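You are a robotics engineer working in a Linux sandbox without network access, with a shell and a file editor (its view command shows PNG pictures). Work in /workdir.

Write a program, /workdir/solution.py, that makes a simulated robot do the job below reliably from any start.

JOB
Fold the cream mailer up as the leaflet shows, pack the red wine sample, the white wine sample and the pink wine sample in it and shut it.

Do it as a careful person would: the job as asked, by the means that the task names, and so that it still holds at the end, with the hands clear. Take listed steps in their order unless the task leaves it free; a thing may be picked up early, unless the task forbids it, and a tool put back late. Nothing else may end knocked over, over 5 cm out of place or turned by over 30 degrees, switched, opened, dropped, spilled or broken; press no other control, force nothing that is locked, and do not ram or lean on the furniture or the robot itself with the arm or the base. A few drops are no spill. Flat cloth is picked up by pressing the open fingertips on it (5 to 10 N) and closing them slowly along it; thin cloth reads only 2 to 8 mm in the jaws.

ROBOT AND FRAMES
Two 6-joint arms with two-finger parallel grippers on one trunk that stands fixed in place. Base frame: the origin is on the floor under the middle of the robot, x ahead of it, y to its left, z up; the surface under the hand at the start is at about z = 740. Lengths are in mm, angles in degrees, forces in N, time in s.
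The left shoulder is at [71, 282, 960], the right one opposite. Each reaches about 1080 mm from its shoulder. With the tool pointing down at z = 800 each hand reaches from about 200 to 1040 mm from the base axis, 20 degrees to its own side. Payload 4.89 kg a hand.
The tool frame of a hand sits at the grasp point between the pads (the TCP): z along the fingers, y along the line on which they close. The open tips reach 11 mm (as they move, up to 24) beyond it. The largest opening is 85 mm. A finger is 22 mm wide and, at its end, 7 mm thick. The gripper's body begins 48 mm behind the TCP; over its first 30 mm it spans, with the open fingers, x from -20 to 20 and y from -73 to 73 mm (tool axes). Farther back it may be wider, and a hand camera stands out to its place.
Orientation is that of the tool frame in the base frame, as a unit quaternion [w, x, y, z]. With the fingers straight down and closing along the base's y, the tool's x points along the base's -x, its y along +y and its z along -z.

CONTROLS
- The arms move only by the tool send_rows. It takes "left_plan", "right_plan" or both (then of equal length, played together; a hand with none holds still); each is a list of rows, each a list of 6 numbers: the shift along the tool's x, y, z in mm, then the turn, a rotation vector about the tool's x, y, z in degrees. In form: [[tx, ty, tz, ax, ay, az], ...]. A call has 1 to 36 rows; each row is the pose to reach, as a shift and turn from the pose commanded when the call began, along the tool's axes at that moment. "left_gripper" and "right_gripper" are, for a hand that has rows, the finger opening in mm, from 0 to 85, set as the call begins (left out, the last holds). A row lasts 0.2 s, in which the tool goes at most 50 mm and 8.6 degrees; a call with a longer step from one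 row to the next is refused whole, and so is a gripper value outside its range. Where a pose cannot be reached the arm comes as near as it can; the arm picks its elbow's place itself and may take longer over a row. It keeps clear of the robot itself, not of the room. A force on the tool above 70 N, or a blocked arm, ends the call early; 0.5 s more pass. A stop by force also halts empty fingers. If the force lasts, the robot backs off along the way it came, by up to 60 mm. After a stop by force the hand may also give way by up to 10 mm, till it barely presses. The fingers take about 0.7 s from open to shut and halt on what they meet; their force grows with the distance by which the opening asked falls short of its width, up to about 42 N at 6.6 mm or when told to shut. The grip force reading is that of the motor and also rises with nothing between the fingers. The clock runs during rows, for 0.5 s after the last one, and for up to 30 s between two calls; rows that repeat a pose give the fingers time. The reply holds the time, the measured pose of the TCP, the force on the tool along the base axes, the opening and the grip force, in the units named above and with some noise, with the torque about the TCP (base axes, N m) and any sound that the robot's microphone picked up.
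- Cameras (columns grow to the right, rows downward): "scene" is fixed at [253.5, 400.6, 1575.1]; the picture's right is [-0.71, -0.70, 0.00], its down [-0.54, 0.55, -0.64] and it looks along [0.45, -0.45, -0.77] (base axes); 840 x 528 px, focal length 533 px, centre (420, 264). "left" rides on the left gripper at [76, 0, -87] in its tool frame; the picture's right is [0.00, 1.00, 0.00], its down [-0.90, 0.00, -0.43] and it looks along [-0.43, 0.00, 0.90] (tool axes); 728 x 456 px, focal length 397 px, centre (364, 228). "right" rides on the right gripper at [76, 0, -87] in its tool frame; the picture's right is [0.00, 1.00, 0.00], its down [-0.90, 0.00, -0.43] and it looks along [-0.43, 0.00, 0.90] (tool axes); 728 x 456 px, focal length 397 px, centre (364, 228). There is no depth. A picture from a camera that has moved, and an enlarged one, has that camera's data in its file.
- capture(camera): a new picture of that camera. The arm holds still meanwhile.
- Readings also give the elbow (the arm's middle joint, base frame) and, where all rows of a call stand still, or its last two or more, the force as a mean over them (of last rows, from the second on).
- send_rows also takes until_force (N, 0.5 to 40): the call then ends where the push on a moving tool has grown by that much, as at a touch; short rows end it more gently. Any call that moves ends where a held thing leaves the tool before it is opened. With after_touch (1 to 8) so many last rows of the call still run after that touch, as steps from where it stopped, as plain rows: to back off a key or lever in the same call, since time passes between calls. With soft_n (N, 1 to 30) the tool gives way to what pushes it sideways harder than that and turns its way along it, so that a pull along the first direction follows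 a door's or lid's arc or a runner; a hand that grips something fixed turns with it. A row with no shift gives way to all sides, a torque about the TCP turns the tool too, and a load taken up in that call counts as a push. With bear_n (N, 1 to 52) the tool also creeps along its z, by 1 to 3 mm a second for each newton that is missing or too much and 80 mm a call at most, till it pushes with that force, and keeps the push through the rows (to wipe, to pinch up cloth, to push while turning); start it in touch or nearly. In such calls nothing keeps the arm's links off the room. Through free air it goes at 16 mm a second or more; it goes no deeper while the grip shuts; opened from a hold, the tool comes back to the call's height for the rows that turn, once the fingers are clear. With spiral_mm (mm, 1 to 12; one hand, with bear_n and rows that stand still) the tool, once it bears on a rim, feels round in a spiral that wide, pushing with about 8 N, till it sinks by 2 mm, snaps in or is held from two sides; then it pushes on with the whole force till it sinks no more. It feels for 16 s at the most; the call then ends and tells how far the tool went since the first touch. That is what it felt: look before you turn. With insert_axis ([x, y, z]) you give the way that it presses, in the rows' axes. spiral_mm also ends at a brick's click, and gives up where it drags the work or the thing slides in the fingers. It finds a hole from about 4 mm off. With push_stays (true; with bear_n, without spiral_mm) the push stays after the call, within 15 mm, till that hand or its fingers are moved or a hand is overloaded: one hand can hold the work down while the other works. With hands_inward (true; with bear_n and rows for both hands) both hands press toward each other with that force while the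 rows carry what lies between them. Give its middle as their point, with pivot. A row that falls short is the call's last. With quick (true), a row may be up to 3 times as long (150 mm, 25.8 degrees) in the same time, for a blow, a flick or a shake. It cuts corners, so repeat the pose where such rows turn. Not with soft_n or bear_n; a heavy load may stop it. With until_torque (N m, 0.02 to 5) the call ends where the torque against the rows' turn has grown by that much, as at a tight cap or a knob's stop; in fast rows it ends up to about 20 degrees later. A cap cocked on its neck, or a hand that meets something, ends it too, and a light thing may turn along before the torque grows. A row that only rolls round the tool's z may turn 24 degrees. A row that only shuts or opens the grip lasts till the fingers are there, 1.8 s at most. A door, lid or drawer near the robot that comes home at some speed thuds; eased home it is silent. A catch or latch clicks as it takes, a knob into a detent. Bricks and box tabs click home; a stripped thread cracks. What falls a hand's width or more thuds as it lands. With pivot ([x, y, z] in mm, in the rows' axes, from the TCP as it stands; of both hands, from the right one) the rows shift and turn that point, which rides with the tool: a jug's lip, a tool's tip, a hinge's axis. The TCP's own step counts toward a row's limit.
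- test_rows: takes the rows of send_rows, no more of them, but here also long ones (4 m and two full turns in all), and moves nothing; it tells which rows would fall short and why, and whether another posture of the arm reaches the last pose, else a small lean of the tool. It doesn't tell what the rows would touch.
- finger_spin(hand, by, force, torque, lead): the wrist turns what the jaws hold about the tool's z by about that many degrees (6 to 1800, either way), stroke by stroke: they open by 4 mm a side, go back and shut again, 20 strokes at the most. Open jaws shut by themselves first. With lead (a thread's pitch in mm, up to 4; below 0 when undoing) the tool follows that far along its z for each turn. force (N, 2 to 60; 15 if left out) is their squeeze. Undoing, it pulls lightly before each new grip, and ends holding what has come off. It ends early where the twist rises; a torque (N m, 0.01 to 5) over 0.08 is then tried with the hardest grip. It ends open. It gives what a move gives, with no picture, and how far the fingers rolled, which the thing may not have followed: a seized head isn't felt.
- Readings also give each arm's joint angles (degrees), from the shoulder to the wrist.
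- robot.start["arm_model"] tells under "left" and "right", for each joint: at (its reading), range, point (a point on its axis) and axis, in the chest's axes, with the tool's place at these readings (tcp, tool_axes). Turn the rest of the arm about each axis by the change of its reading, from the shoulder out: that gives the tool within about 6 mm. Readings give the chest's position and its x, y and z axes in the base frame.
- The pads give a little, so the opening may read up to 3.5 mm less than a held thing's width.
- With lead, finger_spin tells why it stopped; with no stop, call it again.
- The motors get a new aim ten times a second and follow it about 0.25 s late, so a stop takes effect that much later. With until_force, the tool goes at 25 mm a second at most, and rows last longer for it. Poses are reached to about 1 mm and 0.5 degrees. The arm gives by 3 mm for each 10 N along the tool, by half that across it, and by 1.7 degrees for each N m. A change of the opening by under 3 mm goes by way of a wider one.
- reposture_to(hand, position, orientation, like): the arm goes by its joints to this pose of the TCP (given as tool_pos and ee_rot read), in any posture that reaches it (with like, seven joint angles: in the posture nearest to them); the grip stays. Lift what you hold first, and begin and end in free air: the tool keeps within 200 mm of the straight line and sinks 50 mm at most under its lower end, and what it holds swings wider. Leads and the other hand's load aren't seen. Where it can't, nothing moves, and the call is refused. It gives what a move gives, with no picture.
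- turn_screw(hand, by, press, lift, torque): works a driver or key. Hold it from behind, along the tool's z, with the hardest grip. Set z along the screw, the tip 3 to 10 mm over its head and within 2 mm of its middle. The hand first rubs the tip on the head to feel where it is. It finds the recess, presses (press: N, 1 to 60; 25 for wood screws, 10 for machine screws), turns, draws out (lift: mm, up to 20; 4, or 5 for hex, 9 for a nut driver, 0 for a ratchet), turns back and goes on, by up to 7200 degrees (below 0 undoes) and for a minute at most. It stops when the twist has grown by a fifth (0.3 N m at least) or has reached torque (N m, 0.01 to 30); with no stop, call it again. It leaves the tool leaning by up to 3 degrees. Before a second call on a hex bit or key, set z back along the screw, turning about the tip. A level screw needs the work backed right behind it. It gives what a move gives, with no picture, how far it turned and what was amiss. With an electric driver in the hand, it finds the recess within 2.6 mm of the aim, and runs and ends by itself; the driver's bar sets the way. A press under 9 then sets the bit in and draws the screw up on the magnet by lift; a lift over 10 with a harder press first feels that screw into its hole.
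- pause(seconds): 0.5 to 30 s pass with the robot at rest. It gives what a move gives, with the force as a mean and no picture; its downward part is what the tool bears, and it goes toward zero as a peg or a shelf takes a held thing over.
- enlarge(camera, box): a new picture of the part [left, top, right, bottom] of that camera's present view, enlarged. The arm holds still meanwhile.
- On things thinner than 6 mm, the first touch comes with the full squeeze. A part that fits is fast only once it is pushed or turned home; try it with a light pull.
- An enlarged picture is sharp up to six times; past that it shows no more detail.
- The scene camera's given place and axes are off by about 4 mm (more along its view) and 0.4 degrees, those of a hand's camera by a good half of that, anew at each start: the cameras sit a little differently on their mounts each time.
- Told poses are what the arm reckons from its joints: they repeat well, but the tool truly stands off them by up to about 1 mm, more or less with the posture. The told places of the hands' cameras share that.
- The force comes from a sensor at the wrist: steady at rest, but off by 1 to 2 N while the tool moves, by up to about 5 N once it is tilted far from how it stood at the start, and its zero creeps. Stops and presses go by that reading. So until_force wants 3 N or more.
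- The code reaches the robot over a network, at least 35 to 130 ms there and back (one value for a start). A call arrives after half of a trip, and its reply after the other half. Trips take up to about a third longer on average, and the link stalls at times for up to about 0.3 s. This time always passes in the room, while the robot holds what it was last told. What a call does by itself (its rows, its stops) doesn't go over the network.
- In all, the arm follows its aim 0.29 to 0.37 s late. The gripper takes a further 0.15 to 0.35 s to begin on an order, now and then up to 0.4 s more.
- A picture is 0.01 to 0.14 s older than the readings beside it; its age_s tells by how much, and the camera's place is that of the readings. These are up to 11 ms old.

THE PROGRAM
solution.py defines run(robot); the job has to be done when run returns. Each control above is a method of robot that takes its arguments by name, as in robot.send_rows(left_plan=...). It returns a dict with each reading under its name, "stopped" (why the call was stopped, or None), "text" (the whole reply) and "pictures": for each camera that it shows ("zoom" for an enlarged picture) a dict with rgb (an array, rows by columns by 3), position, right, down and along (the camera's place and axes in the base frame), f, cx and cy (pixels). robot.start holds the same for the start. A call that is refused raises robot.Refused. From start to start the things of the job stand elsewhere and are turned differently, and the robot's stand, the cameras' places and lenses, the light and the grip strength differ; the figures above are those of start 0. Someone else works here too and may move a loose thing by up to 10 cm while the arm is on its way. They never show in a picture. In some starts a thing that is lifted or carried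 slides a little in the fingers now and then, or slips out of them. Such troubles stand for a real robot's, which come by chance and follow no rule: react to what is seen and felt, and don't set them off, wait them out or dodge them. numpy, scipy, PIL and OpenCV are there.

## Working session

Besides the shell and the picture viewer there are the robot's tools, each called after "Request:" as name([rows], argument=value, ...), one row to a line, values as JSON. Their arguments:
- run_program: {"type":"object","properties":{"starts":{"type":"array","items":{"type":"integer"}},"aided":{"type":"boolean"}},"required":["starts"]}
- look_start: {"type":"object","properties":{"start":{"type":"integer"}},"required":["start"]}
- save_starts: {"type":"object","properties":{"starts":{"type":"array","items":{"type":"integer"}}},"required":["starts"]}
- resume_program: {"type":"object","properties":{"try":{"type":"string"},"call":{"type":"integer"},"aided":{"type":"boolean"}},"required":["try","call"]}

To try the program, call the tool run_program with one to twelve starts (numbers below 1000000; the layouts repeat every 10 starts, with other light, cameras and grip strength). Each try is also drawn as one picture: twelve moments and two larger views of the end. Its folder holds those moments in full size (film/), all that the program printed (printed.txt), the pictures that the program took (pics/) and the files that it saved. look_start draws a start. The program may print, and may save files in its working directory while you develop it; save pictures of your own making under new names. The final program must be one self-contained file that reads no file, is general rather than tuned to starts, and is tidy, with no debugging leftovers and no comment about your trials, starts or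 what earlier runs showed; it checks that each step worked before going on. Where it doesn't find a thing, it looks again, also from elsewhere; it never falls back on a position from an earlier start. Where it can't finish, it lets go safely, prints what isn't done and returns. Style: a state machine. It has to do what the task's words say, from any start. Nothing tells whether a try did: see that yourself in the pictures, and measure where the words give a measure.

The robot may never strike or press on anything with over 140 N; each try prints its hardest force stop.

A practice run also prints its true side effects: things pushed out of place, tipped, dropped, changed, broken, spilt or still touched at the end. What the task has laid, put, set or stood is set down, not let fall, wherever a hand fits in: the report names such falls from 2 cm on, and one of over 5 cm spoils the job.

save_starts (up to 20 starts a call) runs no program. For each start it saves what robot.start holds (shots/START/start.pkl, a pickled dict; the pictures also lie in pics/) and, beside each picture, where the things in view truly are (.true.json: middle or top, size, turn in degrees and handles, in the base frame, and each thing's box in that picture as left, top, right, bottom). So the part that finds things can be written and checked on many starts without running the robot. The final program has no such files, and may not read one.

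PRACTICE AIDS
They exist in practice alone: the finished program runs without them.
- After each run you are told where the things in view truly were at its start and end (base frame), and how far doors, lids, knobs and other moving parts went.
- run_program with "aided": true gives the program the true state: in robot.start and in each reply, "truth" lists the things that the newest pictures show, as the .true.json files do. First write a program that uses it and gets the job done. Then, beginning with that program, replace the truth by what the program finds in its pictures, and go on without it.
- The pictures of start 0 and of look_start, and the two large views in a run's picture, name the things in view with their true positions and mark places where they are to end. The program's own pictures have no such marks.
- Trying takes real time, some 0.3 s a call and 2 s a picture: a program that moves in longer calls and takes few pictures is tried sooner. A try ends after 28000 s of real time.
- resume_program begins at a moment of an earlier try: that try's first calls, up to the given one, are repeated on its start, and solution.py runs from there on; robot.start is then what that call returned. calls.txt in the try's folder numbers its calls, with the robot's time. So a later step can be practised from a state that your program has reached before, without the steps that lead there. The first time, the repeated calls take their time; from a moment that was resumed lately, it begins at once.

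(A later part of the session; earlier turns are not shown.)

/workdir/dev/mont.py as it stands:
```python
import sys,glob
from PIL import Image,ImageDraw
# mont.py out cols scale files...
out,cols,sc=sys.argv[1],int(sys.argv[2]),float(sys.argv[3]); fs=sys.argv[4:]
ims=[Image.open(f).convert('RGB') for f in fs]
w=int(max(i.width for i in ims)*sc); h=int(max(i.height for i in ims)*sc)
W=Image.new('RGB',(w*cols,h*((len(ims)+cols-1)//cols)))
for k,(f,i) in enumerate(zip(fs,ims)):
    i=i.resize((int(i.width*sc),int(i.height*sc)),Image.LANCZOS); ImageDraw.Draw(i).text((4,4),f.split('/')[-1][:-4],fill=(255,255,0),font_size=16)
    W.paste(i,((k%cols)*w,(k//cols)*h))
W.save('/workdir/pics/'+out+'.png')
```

Request:
resume_program(try="018_start3", call=78, aided=true)

```text
start 3: the program ran to its end; ended at 205 s after 29 calls; force stops 0; side effects: none; picture: runs/021_start3/film.png
truly, at the start (base frame, mm): cream mailer middle [714.0, 83.0, 741.0], turned -84.0 degrees; red wine sample middle [801.0, 374.0, 748.0], turned -155.0 degrees; cream mailer inside top [718.0, 84.0, 743.0], turned -84.0 degrees; white wine sample middle [1004.0, 289.0, 748.0], turned -152.0 degrees; pink wine sample middle [980.0, -104.0, 748.0], turned -32.0 degrees; cream mailer left front ear middle [611.0, 198.0, 741.0], turned to -0.0 degrees (shut 90.0, open 0.0); cream mailer left inner wall middle [691.0, 289.0, 741.0], turned to 0.0 degrees (shut 90.0, open 0.0); cream mailer left wall top middle [695.0, 254.0, 741.0], turned to 0.0 degrees (shut 90.0, open 0.0); cream mailer left outer wall middle [699.0, 218.0, 741.0], turned to -0.0 degrees (shut 90.0, open 0.0); cream mailer right front ear middle [639.0, -52.0, 741.0], turned to -0.0 degrees (shut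 90.0, open 0.0); cream mailer right inner wall middle [737.0, -123.0, 741.0], turned to 0.0 degrees (shut 90.0, open 0.0); cream mailer right wall top middle [734.0, -88.0, 741.0], turned to 0.0 degrees (shut 90.0, open 0.0); cream mailer front wall middle [624.0, 73.0, 741.0], turned to 0.0 degrees (shut 90.0, open 0.0); cream mailer left back ear middle [789.0, 218.0, 741.0], turned to 0.0 degrees (shut 90.0, open 0.0); cream mailer right outer wall middle [730.0, -52.0, 741.0], turned to -0.0 degrees (shut 90.0, open 0.0); cream mailer right back ear middle [818.0, -32.0, 741.0], turned to 0.0 degrees (shut 90.0, open 0.0)
truly, at the end (base frame, mm): cream mailer middle [222.0, 558.0, 104.0], turned 7.0 degrees; red wine sample middle [801.0, 374.0, 748.0], turned -155.0 degrees; cream mailer inside top [223.0, 554.0, 106.0], turned 7.0 degrees; white wine sample middle [1004.0, 289.0, 748.0], turned -152.0 degrees; pink wine sample middle [980.0, -104.0, 748.0], turned -32.0 degrees
truly, parts that move: cream mailer left front ear turns from 90 (shut) to 0 (open) degrees: -0 at the start, -0 to 90 on the way, 89.5 at the end; cream mailer left inner wall turns from 90 (shut) to 0 (open) degrees: 0 at the start, 0 to 68 on the way, 65.4 at the end; cream mailer left wall top turns from 90 (shut) to 0 (open) degrees: 0 at the start, 0 to 99.3 on the way, 96.4 at the end; cream mailer left outer wall turns from 90 (shut) to 0 (open) degrees: -0 at the start, -0 to 90.4 on the way, 89.1 at the end; cream mailer right front ear turns from 90 (shut) to 0 (open) degrees: -0 at the start, -0 to 92 on the way, 86.8 at the end; cream mailer right inner wall turns from 90 (shut) to 0 (open) degrees: 0 at the start, 0 to 1.3 on the way, 1.3 at the end; cream mailer right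 wall top turns from 90 (shut) to 0 (open) degrees: 0 at the start, 0 to 1.3 on the way, 1.2 at the end; cream mailer front wall turns from 90 (shut) to 0 (open) degrees: 0 at the start, 0 to 90.3 on the way, 90.1 at the end
  63.3] F[ 1.5 -0.1  6.3] g54.9 
#6 LOOK ears 54 bw=73 fw=76 lid=-0 liw=1 rbe=84 rfe=88 riw=1 rlw=1 row=45 rwt=1 tf=-0 ([640.0, 63.0, 741.0], -91.0, 0)
#7 t=177.2 (13) | l[-270.5  -59.7  209.7] F[-0.5  0.3  0.5] g0.0 | r[100.8   0.7  60. ] F[0.9 0.3 4.9] g41.9 
#8 t=179.1 (16) | l[-270.5  -59.8  209.7] F[-0.5 -0.2  0.2] g0.0 | r[99.5  1.2 55.7] F[0.2 0.2 6.1] g28.5 
#9 LOOK ears 30 bw=85 fw=89 lid=-0 liw=1 rbe=87 rfe=91 riw=1 rlw=1 row=45 rwt=1 tf=-0 ([640.0, 63.0, 741.0], -91.0, 0)
#10 t=181.0 (21) | l[-270.5  -59.8  209.7] F[-0.7 -0.3  0.1] g0.0 | r[97.6  1.  52.5] F[ 0.5 -0.3  5. ] g18.9 
#11 LOOK ears 18 bw=87 fw=90 lid=-1 liw=1 rbe=88 rfe=92 riw=1 rlw=-0 row=45 rwt=1 tf=-0 ([640.0, 63.0, 741.0], -91.0, 0)
#12 t=185.2 (29) | l[-217.9   -5.7   39.2] F[-1.5 -0.3  1.2] g52.1 | r[97.9  0.8 52.5] F[0.  0.6 5.8] g18.3 
#13 t=190.3 (37) | l[-83.9  -5.1  70.9] F[-1.4  0.3  1.9] g52.1 | r[97.9  0.8 52.4] F[-0.6  0.3  6. ] g18.3 
#15 LOOK over lbe=90 lfe=90 liw=12 low=90 lwt=76 rbe=88 rfe=92 riw=1 rlw=-0 row=45 rwt=1 ([640.0, 63.0, 741.0], -90.0, 0)
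#16 t=193.1 (44) | l[-83.6  -5.5  29.4] F[0.5 1.3 2.5] g52.4 | r[97.9  0.8 52.4] F[-0.6  0.3  5.7] g18.3 
#17 LOOK down lbe=90 lfe=90 liw=34 low=90 lwt=99 rbe=88 rfe=92 riw=1 rlw=-0 row=45 rwt=1 ([640.0, 63.0, 741.0], -90.0, 0)
#18 t=194.6 (48) | l[-85.5  -5.9  29.9] F[ 1.2 -0.3  0.5] g40.9 | r[97.8  0.8 52.5] F[-1.   0.5  5.9] g18.3 
#19 t=196.0 (50) | l[-91.7  -5.8  30.2] F[-2.9  0.2  0.9] g31.3 | r[98.   0.6 52.7] F[ 0.3 -0.4  6.9] g18.3 
#20 t=197.3 (53) | l[-96.6  -5.7  30. ] F[-2.8 -0.5  0.3] g22.3 | r[98.   0.7 52.8] F[ 0.9 -0.   6.7] g18.3 
#21 LOOK gap 20 lbe=90 lfe=90 liw=61 low=90 lwt=99 rbe=85 rfe=88 riw=1 rlw=-1 row=44 rwt=1 ([641.0, 66.0, 742.0], -90.0, 0)
#22 t=198.8 (57) | l[-98.8  -6.1  30.5] F[ 2.2 -0.4  1.2] g20.8 | r[97.8  0.7 52.7] F[-0.4 -0.1  6.3] g18.3 
#23 LOOK gap 12 lbe=90 lfe=90 liw=67 low=89 lwt=95 rbe=84 rfe=87 riw=1 rlw=-1 row=44 rwt=1 ([640.0, 67.0, 742.0], -90.0, 0)
#24 t=200.3 (60) | l[-99.   -5.7  30.4] F[ 2.3 -0.3  2.5] g20.5 | r[97.7  0.8 52.7] F[-0.7 -0.4  6.1] g18.3 
#25 LOOK gap 0 lbe=90 lfe=90 liw=68 low=89 lwt=94 rbe=84 rfe=87 riw=1 rlw=-1 row=44 rwt=1 ([641.0, 67.0, 741.0], -90.0, 0)
#26 t=202.1 (64) | l[-100.    -5.8   29.3] F[ 1.8  0.7 -0.1] g22.9 | r[97.7  0.7 52.7] F[-0.7 -0.4  6.1] g18.3 
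#27 t=205.0 (70) | l[-271.1  -60.5  210.8] F[-0.1  0.3  0. ] g22.3 | r[97.7  0.  49.5] F[-0.5 -0.3 -0.2] g18.3 ['heard: thud, thud']
#29 LOOK rolled  ([222.0, 559.0, 104.0], 7.0, 140)
```

```bash
cd /workdir; cut -c1-215 runs/021_start3/printed.txt | head -14; python3 dev/mont.py m 3 0.8 $(ls runs/021_start3/pics/*.png | grep -v 000_ | tail -n +3| head -12)
```

```text
#1 LOOK  bw=59 fw=64 lbe=82 lfe=81 lid=-0 liw=1 llw=0 low=44 rbe=81 rlw=1 tf=-0 ([640.0, 63.0, 741.0], -90.0, 0)
#2 t=171.0 (3) | l[-270.5  -59.7  209.7] F[-0.8  0.1  0.6] g0.0 | r[104.7   0.   76.2] F[-0.2  0.   0.4] g78.1 
#3 t=172.3 (4) | l[-270.5  -59.8  209.7] F[-0.8  0.4  0.3] g0.0 | r[104.6   0.6  68.1] F[-0.  -0.1  3.7] g78.7 
#4 t=174.1 (7) | l[-270.6  -59.8  209.7] F[-0.6  0.   0.3] g0.0 | r[103.3   0.7  66.1] F[0.  0.  5.4] g66.0 
#5 t=175.9 (10) | l[-270.5  -59.8  209.7] F[-0.9  0.1  0.5] g0.0 | r[101.4   0.7  63.3] F[ 1.5 -0.1  6.3] g54.9 
#6 LOOK ears 54 bw=73 fw=76 lid=-0 liw=1 rbe=84 rfe=88 riw=1 rlw=1 row=45 rwt=1 tf=-0 ([640.0, 63.0, 741.0], -91.0, 0)
#7 t=177.2 (13) | l[-270.5  -59.7  209.7] F[-0.5  0.3  0.5] g0.0 | r[100.8   0.7  60. ] F[0.9 0.3 4.9] g41.9 
#8 t=179.1 (16) | l[-270.5  -59.8  209.7] F[-0.5 -0.2  0.2] g0.0 | r[99.5  1.2 55.7] F[0.2 0.2 6.1] g28.5 
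#9 LOOK ears 30 bw=85 fw=89 lid=-0 liw=1 rbe=87 rfe=91 riw=1 rlw=1 row=45 rwt=1 tf=-0 ([640.0, 63.0, 741.0], -91.0, 0)
#10 t=181.0 (21) | l[-270.5  -59.8  209.7] F[-0.7 -0.3  0.1] g0.0 | r[97.6  1.  52.5] F[ 0.5 -0.3  5. ] g18.9 
#11 LOOK ears 18 bw=87 fw=90 lid=-1 liw=1 rbe=88 rfe=92 riw=1 rlw=-0 row=45 rwt=1 tf=-0 ([640.0, 63.0, 741.0], -91.0, 0)
#12 t=185.2 (29) | l[-217.9   -5.7   39.2] F[-1.5 -0.3  1.2] g52.1 | r[97.9  0.8 52.5] F[0.  0.6 5.8] g18.3 
#13 t=190.3 (37) | l[-83.9  -5.1  70.9] F[-1.4  0.3  1.9] g52.1 | r[97.9  0.8 52.4] F[-0.6  0.3  6. ] g18.3 
#15 LOOK over lbe=90 lfe=90 liw=12 low=90 lwt=76 rbe=88 rfe=92 riw=1 rlw=-0 row=45 rwt=1 ([640.0, 63.0, 741.0], -90.0, 0)
```

View /workdir/pics/m.png

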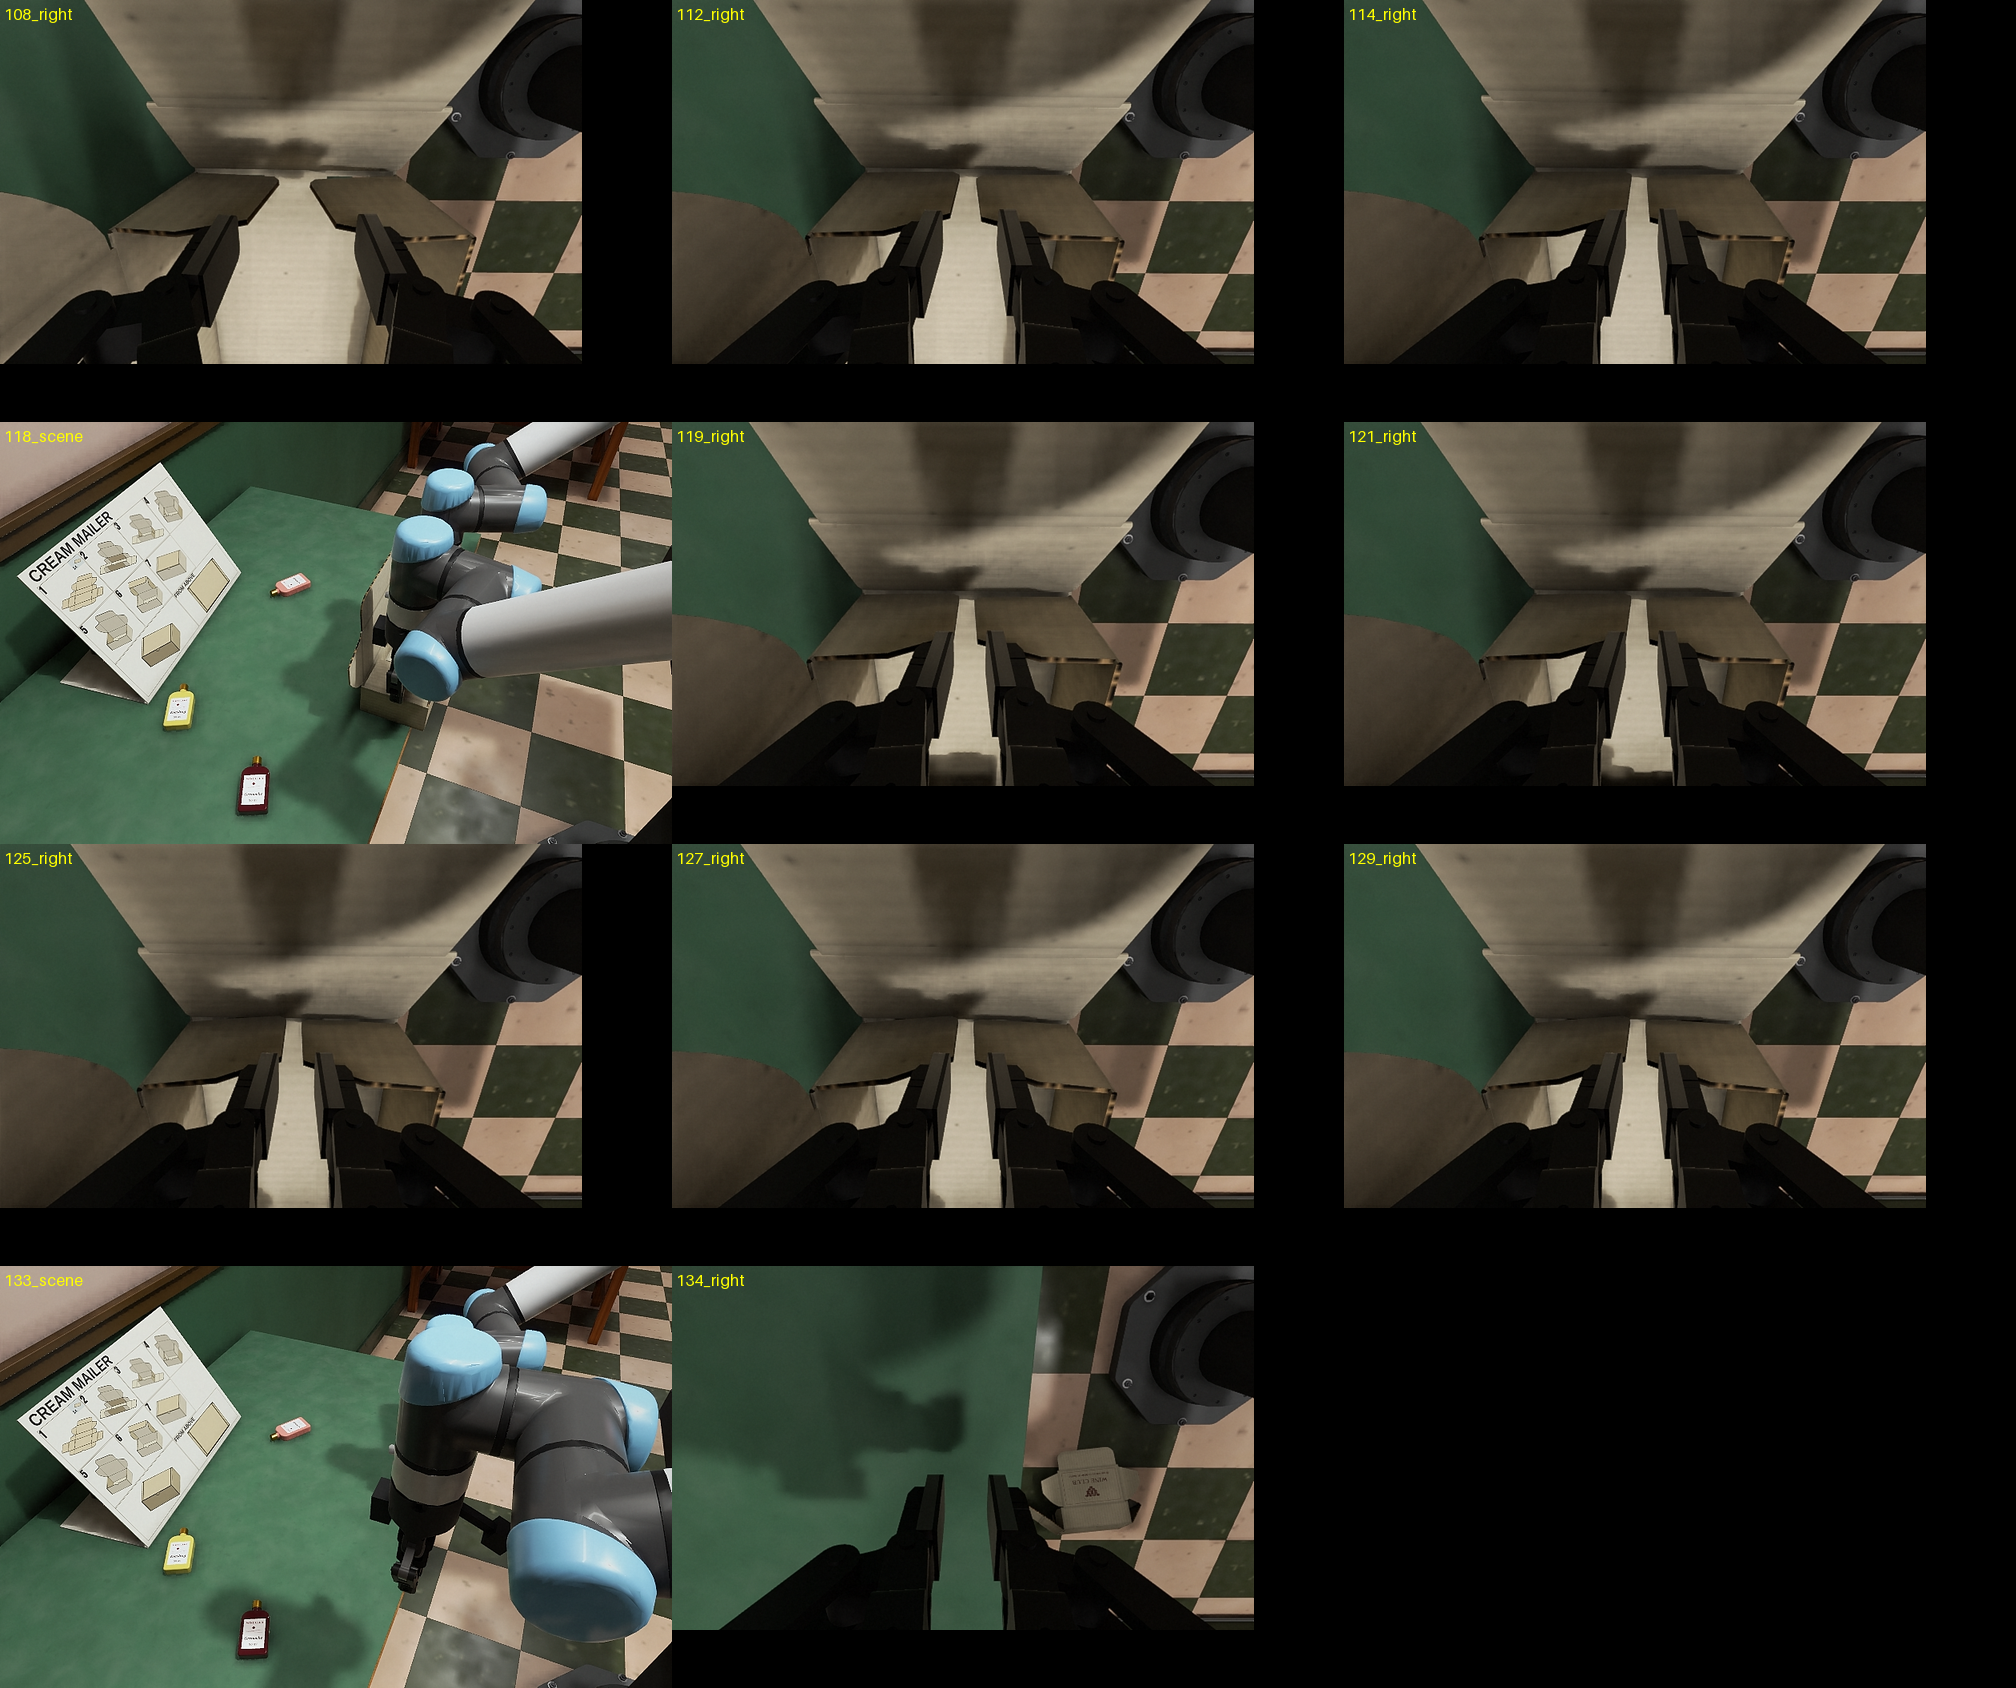

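```bash
cd /workdir/dev; ls; cat core.py; cat dbg.py; cat mk.sh
```

```text
core.py
dbg.py
dr.py
e1.py
e2.py
e3.py
last.sh
lib0.py
mk.sh
mock.py
mocklog.pkl
model.py
mont.py
r1.py
r2.py
rect.py
st.py
t.py
tm.py
import re

import numpy as np
from scipy.spatial.transform import Rotation

X, Y, Z = np.eye(3)
LEFT, RIGHT = -1, 1
NAME = {LEFT: 'left', RIGHT: 'right'}
TABLE = 740.0
inv = np.linalg.inv


def vec(*a):
    return np.array(a, float)


def unit(v):
    v = np.asarray(v, float)
    return v / np.linalg.norm(v)


def sind(a):
    return np.sin(np.radians(a))


def cosd(a):
    return np.cos(np.radians(a))


def turn(axis, degrees):
    return Rotation.from_rotvec(unit(axis) * np.radians(degrees)).as_matrix()


def pose(position, rotation=np.eye(3)):
    matrix = np.eye(4)
    matrix[:3, :3], matrix[:3, 3] = rotation, position
    return matrix


def apply(matrix, points):
    return np.asarray(points, float) @ matrix[:3, :3].T + matrix[:3, 3]


def axes(z, x):
    """Tool axes with the fingers along z and the camera as nearly toward x as can be."""
    z = unit(z)
    x = unit(np.asarray(x, float) - z * np.dot(x, z))
    return np.c_[x, np.cross(z, x), z]


def tip_length(gap):
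    """How far the fingertips stand beyond the TCP at this opening."""
    return np.sqrt(57.5 ** 2 - (gap / 2 - 5.5) ** 2) - 33.0


def blend(a, b, share, tip=vec(0, 0, 20)):
    """A pose between a and b, such that the point `tip` keeps to a straight line."""
    step = Rotation.from_matrix(a[:3, :3].T @ b[:3, :3]).as_rotvec() * share
    rotation = a[:3, :3] @ Rotation.from_rotvec(step).as_matrix()
    return pose(apply(a, tip) * (1 - share) + apply(b, tip) * share - rotation @ tip, rotation)


def apart(a, b):
    """Distance (mm) and angle (degrees) between two poses."""
    return (np.linalg.norm(a[:3, 3] - b[:3, 3]),
            np.degrees(Rotation.from_matrix(a[:3, :3].T @ b[:3, :3]).magnitude()))


class Setback(Exception):
    """A step did not come out as it should."""


class Arms:
    """Plays lists of tool poses (base frame) on one or both arms."""

    def __init__(self, robot):
        self.robot = robot
        self.reply = robot.start
        self.carrying = False
        self.aim = {side: self.measured(side) for side in NAME}

    def read(self, side, what):
        return np.asarray(self.reply[f'{NAME[side]}_{what}'], float)

    def measured(self, side):
        w, x, y, z = self.read(side, 'ee_rot')
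        return pose(self.read(side, 'tool_pos'), Rotation.from_quat([x, y, z, w]).as_matrix())

    def steps(self, paths, speed):
        """Cuts the paths into rows of at most `speed` mm; waypoints are passed together."""
        now = {side: self.aim[side] for side in paths}
        rows = {side: [] for side in paths}
        for i in range(max(map(len, paths.values()))):
            goal = {side: path[min(i, len(path) - 1)] for side, path in paths.items()}
            gaps = np.array([apart(now[side], goal[side]) for side in paths])
            count = max(1, int(np.ceil((gaps / (speed, 8.0)).max() - 1e-6)))
            for side in paths:
                rows[side] += [blend(now[side], goal[side], (k + 1) / count) for k in range(count)]
            now = goal
        return rows

    def play(self, paths, grips=None, speed=42, rest=0, **options):
        """Runs the paths; tells whether they were run to their ends."""
        rows = {side: r + r[-1:] * rest for side, r in self.steps(paths, speed).items()}
        while any(rows.values()):
            call = dict(options)
            for side in rows:
                moves = [inv(self.aim[side]) @ p for p in rows[side][:36]]
                call[NAME[side] + '_plan'] = [
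                    [*map(float, m[:3, 3]), *map(float, Rotation.from_matrix(m[:3, :3]).as_rotvec(degrees=True))]
                    for m in moves]
                if side in (grips or {}):
                    call[NAME[side] + '_gripper'] = float(grips[side])
            grips = None
            self.reply = self.robot.send_rows(**call)
            stop = self.reply['stopped'] or ''
            cut_short = bool(stop) or 'out of reach' in self.reply['text']
            for side in rows:
                exact = not cut_short and 'bear_n' not in options
                self.aim[side] = rows[side][:36][-1] if exact else self.measured(side)
            self.note()
            if 'left the tool' in stop and not self.carrying:
                # Fingers that spring back from a press read as a lost hold: go on from there.
                row = int(re.search(r'in row (\d+)', self.reply['text']).group(1))
                rows = self.steps({side: r[min(row, len(r) - 1):] for side, r in rows.items()}, speed)
            elif cut_short:
                return False
            else:
                rows = {side: r[36:] for side, r in rows.items()}
        return True

    def note(self):
        pass

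    def move(self, side, path, grip=None, **options):
        return self.play({side: path}, None if grip is None else {side: grip}, **options)

    def shifted(self, side, shift):
        return pose(shift) @ self.aim[side]

    def press(self, side, force, path=None, **options):
        """Bears straight down with this force, and keeps it up till the hand is moved again."""
        down = [float(c) for c in self.aim[side][:3, :3].T @ -Z]
        return self.move(side, path or [self.aim[side]] * 8, bear_n=force, insert_axis=down, push_stays=True, **options)

    def unpress(self, side, lift=20):
        """Lifts a pressing hand clear. Its commanded pose lay deeper than the measured one, so that is read anew."""
        self.move(side, [self.shifted(side, lift * Z)], speed=10)
        self.aim[side] = self.measured(side)

import time, pickle
MOCK=False
np.set_printoptions(precision=1, suppress=True, linewidth=250)
class Dbg(Arms):
    def __init__(s,robot):
        super().__init__(robot); s.truth={}; s.n=0; s.t0=time.time(); s.B=np.eye(4); s.log=[]; s.take(robot.start); s.tag=''
    def take(s,r):
        ab=lambda n:'base' if n=='cream mailer' else 'lid' if n=='cream mailer lid' else ''.join(w[0] for w in n.split()[2:]) if n.startswith('cream mailer ') else n.split()[0]
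        s.fresh={ab(t['name']):t for t in r.get('truth') or []}; s.truth.update(s.fresh)
    def box(s):
        m=s.truth['base']; return pose([m['centre'][0],m['centre'][1],740],turn(Z,m['yaw']))
    def look(s,*cams,tag=''):
        F={}
        for c in cams:
            r=s.robot.capture(camera=NAME.get(c,c)); s.n+=1; s.take(r); F.update(s.fresh)
        b=F.get('base')
        print(f'#{s.n} LOOK',tag,' '.join(f"{n}={t['now']:.0f}" for n,t in sorted(F.items()) if 'now' in t), b and (b['centre'],b['yaw'],b['tilt']))
        s.log.append(dict(n=s.n,tag=tag,B=s.box() if 'base' in s.truth else s.B,A={n:t['now'] for n,t in s.truth.items() if 'now' in t},H={NAME[h]:(s.measured(h),float(s.read(h,'finger_gap'))) for h in NAME}))
        if not MOCK: pickle.dump(s.log,open('log.pkl','wb'))
        return r
    def note(s):
        s.n+=1; r=s.reply
        if MOCK: return
        extra=[l for l in r['text'].split('\n') if not any(l.startswith(k) for k in('time_s','left_','right_','chest','left joints allow','right joints allow'))]
        Bi=inv(s.B); o=f"#{s.n} t={r['time_s']} ({time.time()-s.t0:.0f})"
        for h in NAME:
            P=s.measured(h); g=float(s.read(h,'finger_gap'))
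            o+=f" | {NAME[h][0]}{apply(Bi@P,[0,0,tip_length(min(g,85))])} F{Bi[:3,:3]@s.read(h,'force')} g{g}"
        print(o,[e[:150] for e in extra] or '')
        if r['stopped'] and not s.allow and 'left the tool' not in r['stopped'] and 'as was asked' not in r['stopped'] or 'out of reach' in r['text']:
            s.look('scene',LEFT,RIGHT,tag='ABORT'); raise SystemExit
    allow=False
#!/bin/bash
cd /workdir/dev; cat "$@" > ../solution.py; python3 -m py_compile ../solution.py
```

```bash
cd /workdir/dev; cat st.py; echo ------; cat r1.py; echo -----; cat r2.py
```

```text
HALF_WIDTH, HALF_LENGTH, WALL = 58.5, 103.2, 65.2   # creases of the floor; height of a wall
SKIN = 1.5                                          # half the card's thickness
OVERHANG = 30.0
MIDDLE = vec(0, 50, 0)
TRAILING_EDGES = ((88.5, 258, -1, 0), (205, -55, 0, 1), (-205, 55, 0, -1), (-155, -86, 1, 0), (149, 192, -1, 0), (115, -121, 0, 1))


def heading_of(matrix):
    return np.degrees(np.arctan2(matrix[1, 0], matrix[0, 0]))


def tilted(elevation, heading):
    """A way of pointing: `elevation` below level, `heading` from +v toward -u."""
    return vec(-sind(heading) * cosd(elevation), cosd(heading) * cosd(elevation), -sind(elevation))


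def swing(angle, radius):
    """Where the outer face of a panel is, `radius` from its crease: (outward, up)."""
    return vec(radius * cosd(angle) + SKIN * sind(angle), SKIN + radius * sind(angle) - SKIN * cosd(angle))


class Folding:
    def at(self, side, point, z, x, gap=0, corner=(0, 0)):
        """The tool pose that puts the fingertips at a point of the box; written for the right hand."""
        mirror = vec(side, 1, 1)
        rotation = axes(mirror * z, mirror * x)
        tip = vec(corner[0], side * corner[1], tip_length(gap))
        return self.box @ pose(mirror * point - rotation @ tip, rotation)

    def touch(self, side, point, way, z, x):
        """The pose in which the shut fingers' leading corner is at `point` when they push along `way`."""
        along = axes(z, x).T @ unit(way)
        return self.at(side, point, z, x, 0, np.clip(3 * along[:2], -1, 1) * (11, 7))

    def parked(self, side):
        return self.at(side, vec(270, -60, 210), -Z, -Y)

    def hold_floor(self, side, lengthwise=False):
        if lengthwise:
            gap, hold = 50, lambda h: self.at(side, vec(36, 22 - h / 6, h + 2), tilted(78, 0), -Y, 50)
        else:
            gap, hold = 32, lambda h: self.at(side, vec(42, 0, h), tilted(72, 90), X, 32, (11, 0))
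        self.arms.move(side, [hold(130), hold(8)], grip=gap)
        self.arms.press(side, 26)

    def let_go(self, side):
        a = self.arms
        a.unpress(side)
        a.move(side, [a.shifted(side, 115 * Z), self.parked(side)])

    def sliding(self, side, points):
        """How many of these points an upright fingertip can follow at table height, without running into the table's edge."""
        beyond = points[:, 0] - self.edge
        near = np.hypot(points[:, 0] - 60, points[:, 1] + side * 420) < 905
        climbing = np.r_[abs(beyond[0]) < 20, (np.diff(beyond) > 0) & (beyond[1:] > -20) & (beyond[:-1] < 15)]
        return int(np.cumprod(near & ~climbing).sum())

    def feel_table(self, side, low):
        """Lowers a fingertip to the table; gives the height at which it slides with a light push."""
        a = self.arms
        if low[0, 3] < self.edge:
            a.move(side, [low])
            return -5
        a.move(side, [low], speed=2, until_force=3)
        return a.measured(side)[2, 3] - tip_length(0) - TABLE - 0.5

    def route(self, goal):
        return [blend(self.box, goal, share, MIDDLE) for share in np.linspace(0, 1, 9)]

    def can_pull(self, goal):
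        nooks = np.array([[apply(p, (side * 165, 70, 0)) for side in NAME] for p in self.route(goal)])
        forward = np.einsum('psk,pk->ps', nooks[:-1] - nooks[1:], [p[:3, 1] for p in self.route(goal)[1:]])
        return forward.min() > -0.1 and all(self.sliding(s, nooks[:, i]) == len(nooks) for i, s in enumerate(NAME))

    def pull_blank(self, goal):
        """Pulls the flat blank to the goal with a fingertip in the nook behind each side wall."""
        a = self.arms

        def finger(side, blank, room, height):
            return blank @ pose([side * (162 + room), 71 + room, height + tip_length(0)], axes(-Z, -Y))
        a.play({s: [finger(s, self.box, 7, 90), finger(s, self.box, 7, 6)] for s in NAME}, {LEFT: 0, RIGHT: 0})
        level = {s: self.feel_table(s, finger(s, self.box, 7, -5)) for s in NAME}
        a.play({s: [finger(s, p, 0.7, level[s]) for p in self.route(goal)] for s in NAME}, speed=16, rest=1)
        a.play({s: [finger(s, goal, 6, 3), finger(s, goal, 6, 130)] for s in NAME})
        self.last = goal

    def turn_blank(self, degrees):
        """Pins the blank's middle with one hand and pushes an edge round it with the other."""
        a = self.arms
        sense = np.sign(degrees)
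        spun = [self.box @ pose(MIDDLE) @ pose((0, 0, 0), turn(Z, t)) @ pose(-MIDDLE)
                for t in np.linspace(0, degrees, int(abs(degrees) / 4) + 2)]

        def stroke(side, point, way):
            tips = np.array([apply(p, point - 15 * way) for p in spun])
            aside = np.cumprod(side * (apply(self.box, MIDDLE) - tips)[:, 1] > 100).sum()
            return spun[:min(aside, self.sliding(side, tips))]
        edges = [(vec(sense * u, v, 0), vec(sense * du, dv, 0)) for u, v, du, dv in TRAILING_EDGES]
        side, point, way = max(((s, *e) for s in NAME for e in edges), key=lambda c: len(stroke(*c)))
        poses = stroke(side, point, way)
        print('turn', side, point, len(poses), len(spun))
        if len(poses) < 2:
            raise Setback('no edge of the blank can be pushed round')
        x = max((X, -X, Y, -Y), key=lambda d: -(poses[len(poses) // 2][:3, :3] @ d)[0])
        half = 11 if abs(x @ way) > 0.5 else 7
        finger = lambda blank, room, height: blank @ pose(point - way * (half + room) + (height + tip_length(0)) * Z, axes(-Z, x))
        slant = vec(0, -side * 0.4, -1)
        pin = lambda height: pose(apply(self.box, MIDDLE) + (height + 4) * Z - tip_length(0) * unit(slant), axes(slant, -X))
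        a.play({side: [finger(self.box, 10, 90), finger(self.box, 10, 6)], -side: [pin(90), pin(7)]}, {LEFT: 0, RIGHT: 0})
        a.press(-side, 14)
        level = self.feel_table(side, finger(self.box, 10, -5))
        a.move(side, [finger(p, 0, level) for p in poses], speed=18, rest=1)
        a.unpress(-side)
        a.play({side: [finger(poses[-1], 8, 4), finger(poses[-1], 8, 130)], -side: [pin(15), pin(130)]})
        self.last = poses[-1]

    def under_front(self, u, out, up, elevation=35, heading=12, angle=0):
        return self.touch(LEFT, vec(u, -out, up), vec(0, sind(angle), cosd(angle)), tilted(elevation, heading), -Z)

    def loosen_back(self):
        a = self.arms
        hold = lambda h: self.at(RIGHT, vec(15, 84, h), -Z, -Y, 80)
        lift = lambda angle: self.under_front(35, *(swing(angle, 165) - (HALF_WIDTH, 0)), angle=angle)
        a.play({RIGHT: [hold(120), hold(8)],
                LEFT: [self.under_front(80, 145, 60, 55, 20), self.under_front(35, 145, -18)]}, {LEFT: 0, RIGHT: 80})
        a.press(RIGHT, 26)
        a.move(LEFT, [lift(-7)] + [lift(t) for t in range(0, 61, 5)], speed=18)
        a.move(LEFT, [lift(t) for t in range(50, 9, -10)] + [self.under_front(35, 145, 20)])

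    def behind_lid(self, angle, radius=130, u=122):
        """The right fingertip on the outside of the back wall or lid, when these stand at this angle."""
        out, up = swing(angle, radius)
        roll = min(angle, 90)
        way = tilted(np.interp(angle, (50, 100, 170), (25, 42, 62)), np.interp(angle, (40, 100, 170), (90, 110, 85)))
        return self.touch(RIGHT, vec(u, HALF_WIDTH + out, up), vec(0, -sind(angle), cosd(angle)), way,
                          vec(0, -sind(roll), cosd(roll)))

    def back_wall(self):
        a, push = self.arms, self.behind_lid
        hold = lambda v, h: self.at(LEFT, vec(5, v, h), tilted(38, 0), -Z, 70, (11, 0))
        aside = self.at(RIGHT, vec(200, 130, 160), tilted(50, 80), -Y)
        a.unpress(RIGHT)
        a.play({RIGHT: [a.shifted(RIGHT, 130 * Z), aside],
                LEFT: [self.under_front(20, 140, 110), hold(-8, 70)]}, {LEFT: 70})
        a.move(LEFT, [hold(-8, 8)], speed=15)
        a.press(LEFT, 30)
        a.move(RIGHT, [push(30, u=200), push(10, u=175), push(10)], grip=0, speed=30)
        a.move(RIGHT, [push(t) for t in range(20, 125, 8)], speed=20, rest=1)
        a.move(RIGHT, [push(t) for t in (105, 85, 65, 45)], speed=35)

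    def flatten_back(self):
        a, push = self.arms, self.behind_lid
        hold = lambda h: self.at(LEFT, vec(205, 15, h), tilted(72, 90), X, 60, (11, 0))
        a.unpress(LEFT)
        a.move(LEFT, [a.shifted(LEFT, 60 * Z), hold(70), hold(8)], grip=60)
        a.press(LEFT, 42)
        a.move(RIGHT, [push(t) for t in range(55, 106, 10)]
               + [push(t, np.interp(t, (130, 165), (115, 57)), 80) for t in (112, 120, 128, 136, 144, 152, 160, 166, 171, 175)], speed=16, rest=1)
        a.look('scene', LEFT, tag='back flat')
        a.move(RIGHT, [push(t, 57, 80) for t in (150, 125, 100, 80, 70)] + [push(70, 57, 200)], speed=25)
        a.look('scene', LEFT, tag='back up')
        a.unpress(LEFT)
        a.play({LEFT: [a.shifted(LEFT, 60 * Z), self.under_front(120, 160, 70, 55, 20), self.under_front(60, 145, -18)],
                RIGHT: [self.at(RIGHT, vec(230, 100, 160), tilted(60, 80), -Y), self.at(RIGHT, vec(230, 0, 160), tilted(70, 80), -Y)]}, {LEFT: 0})

    def before_front(self, angle):
        out, up = swing(angle, 51)
        share = np.clip((angle - 40) / 130, 0, 1)
        return self.under_front(65, HALF_WIDTH + out, up, 35 + 22 * share, 12 + 24 * share, angle)

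    def front_wall(self):
        a, push = self.arms, self.before_front
        self.hold_floor(RIGHT, lengthwise=True)
        a.move(LEFT, [push(t) for t in [-18, *range(0, 171, 10), 175]], speed=15, rest=1)
        a.look('scene', RIGHT, tag='front flat')
        a.move(LEFT, [push(t) for t in (150, 125, 100, 80, 65)] + [self.under_front(140, 100, 110, 55, 50)])
        a.look('scene', tag='front up')

    def ears(self, side):
        a = self.arms
        for end in (-1, 1):
            def push(angle, radius=43, rise=0):
                out, inward = swing(angle, radius) - (0, SKIN)
                lean, height = 83, np.interp(angle, (0, 90), (28, 17))
                v = HALF_WIDTH + height * cosd(lean) - inward * sind(lean)
                up = SKIN + height * sind(lean) + inward * cosd(lean)
                normal = vec(-sind(angle), -end * cosd(angle), 0)
                heading = 90 + end * np.interp(angle, (0, 60, 150), (12, 0, -18))
                return self.touch(side, vec(100 + out, end * v, up + rise), normal, tilted(35, heading), -Y)
            start = [push(-20, 110, 60), push(-20, 100), push(-20)]
            a.move(side, start, grip=0)
            a.move(side, [push(t) for t in range(0, 161, 10)], speed=10, rest=1)
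            a.move(side, [push(t) for t in (130, 100, 70)] + [push(50, 60), self.at(side, vec(200, 0, 90), tilted(35, 90), -Y)])
        a.look(side, tag='ears')

    def outer_wall(self, side):
        a = self.arms

        def push(angle, v=-40):
            out, up = swing(angle, 105)
            return self.touch(side, vec(HALF_LENGTH + out, v, up), vec(-sind(angle), 0, cosd(angle)), tilted(35, 15), -Z)
        a.move(side, [self.at(side, vec(215, -85, 70), tilted(55, 20), -Y), push(-9, -75), push(-9)], grip=0)
        a.move(side, [push(t) for t in range(0, 97, 8)], speed=15, rest=1)
        a.look('scene', -side, tag='outer pushed')
        a.move(side, [push(t) for t in (80, 60, 40, 30)] + [push(30, -80)])
        a.look('scene', -side, tag='outer')

    def stand_walls(self, side):
        """Bears on the top edges of two ears and draws them together: that stands the front and back walls upright."""
        a = self.arms
        over = lambda height, gap: self.at(side, vec(np.interp(gap, (18, 78), (98, 105)), 0, height), -Z, X, gap)
        a.move(side, [over(140, 78), over(76, 78)], grip=78)
        a.move(side, [over(66, 78)], speed=4)
        for gap, height in ((66, 63), (54, 60), (42, 57), (30, 53), (18, 49.5)):
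            a.move(side, [over(height, gap)], grip=gap, rest=1)
            if gap in (54, 30, 18): a.look(side, tag=f'ears {gap}')

    def roll_wall(self, side):
        a = self.arms

        def finger(u, up, elevation=90, gap=52):
            """The inner finger's pad edge at (u, up)."""
            return self.at(side, vec(u, -5, up), tilted(elevation, 90), -Y, gap, (0, gap / 2))

        def rising(angle):
            out, up = swing(angle, 115) + 7 * vec(sind(angle), -cosd(angle))
            return finger(HALF_LENGTH + out, up, 35)

        def over(angle):
            radius = 46
            return finger(HALF_LENGTH - radius * sind(angle) + 9 * cosd(angle),
                          WALL + SKIN + radius * cosd(angle) + 2 * sind(angle), 35 + 55 * angle / 90)
        a.move(side, [finger(270, 130, 35), finger(250, 80, 35), rising(35)], grip=52)
        a.move(side, [rising(t) for t in range(45, 91, 9)] + [over(t) for t in range(0, 91, 10)], speed=12)
        a.look('scene', -side, tag='over')
        a.move(side, [finger(57, 55), finger(57, 28)], speed=6)
        a.look(-side, tag='down')
        for gap in (40, 30, 20, 12, 0):
            a.move(side, [finger(105 - max(gap, 10), 29, 90, max(gap, 10))], grip=gap, rest=2)
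            if gap in (20, 12, 0): a.look(-side, tag=f'gap {gap}')
        a.move(side, [a.aim[side]], grip=22, rest=3)
        a.move(side, [a.shifted(side, 70 * Z), self.parked(side)])
        a.look('scene', -side, tag='rolled')
------
def place(f,a):
    y0={753:-60,736:-130,756:140,714:60,766:-10,861:-40,754:20,740:20,724:-30,836:60}[int(f.box[0,3])]
    goal=pose([f.edge+OVERHANG,y0,740],turn(Z,-90))
    for i in range(7):
        d,t=apart(f.box,goal)
        if d<8 and t<2: break
        if f.can_pull(goal): f.pull_blank(goal)
        else: f.turn_blank((-90-heading_of(f.box)+180)%360-180)
        if MOCK: a.robot.B=f.last
        a.look(RIGHT,LEFT,tag='shoved'); a.B=f.box=a.box()
def run(robot):
    f=Folding(); a=f.arms=Dbg(robot); a.B=f.box=a.box(); f.edge=670 if abs(f.box[0,3]-861)<3 else 606
    far=f.box[0,3]>800
    place(f,a)
    if far and not MOCK: return
    f.loosen_back(); f.back_wall(); a.B=f.box=a.box(); f.front_wall()
    a.B=f.box=a.box(); f.ears(LEFT)
    f.let_go(RIGHT); a.move(LEFT,[f.parked(LEFT)]); a.look('scene'); a.B=f.box=a.box()
    f.hold_floor(LEFT); f.ears(RIGHT); f.outer_wall(RIGHT); a.move(RIGHT,[f.at(RIGHT,vec(260,-90,150),tilted(55,20),-Y),f.parked(RIGHT)])
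    f.let_go(LEFT); a.look('scene'); a.B=f.box=a.box()
    f.hold_floor(RIGHT); f.outer_wall(LEFT); a.move(LEFT,[f.at(LEFT,vec(260,-90,150),tilted(55,20),-Y),f.parked(LEFT)])
    a.unpress(RIGHT); a.move(RIGHT,[a.shifted(RIGHT,115*Z)]); a.look('scene',RIGHT); a.B=f.box=a.box()
    f.stand_walls(RIGHT)
-----

def run(robot):
    f=Folding(); a=f.arms=Dbg(robot); f.edge=606
    a.look(RIGHT); a.B=f.box=a.box()
    f.stand_walls(RIGHT)
    if min(a.truth['fw']['now'],a.truth['bw']['now'])>82: f.roll_wall(LEFT)
```

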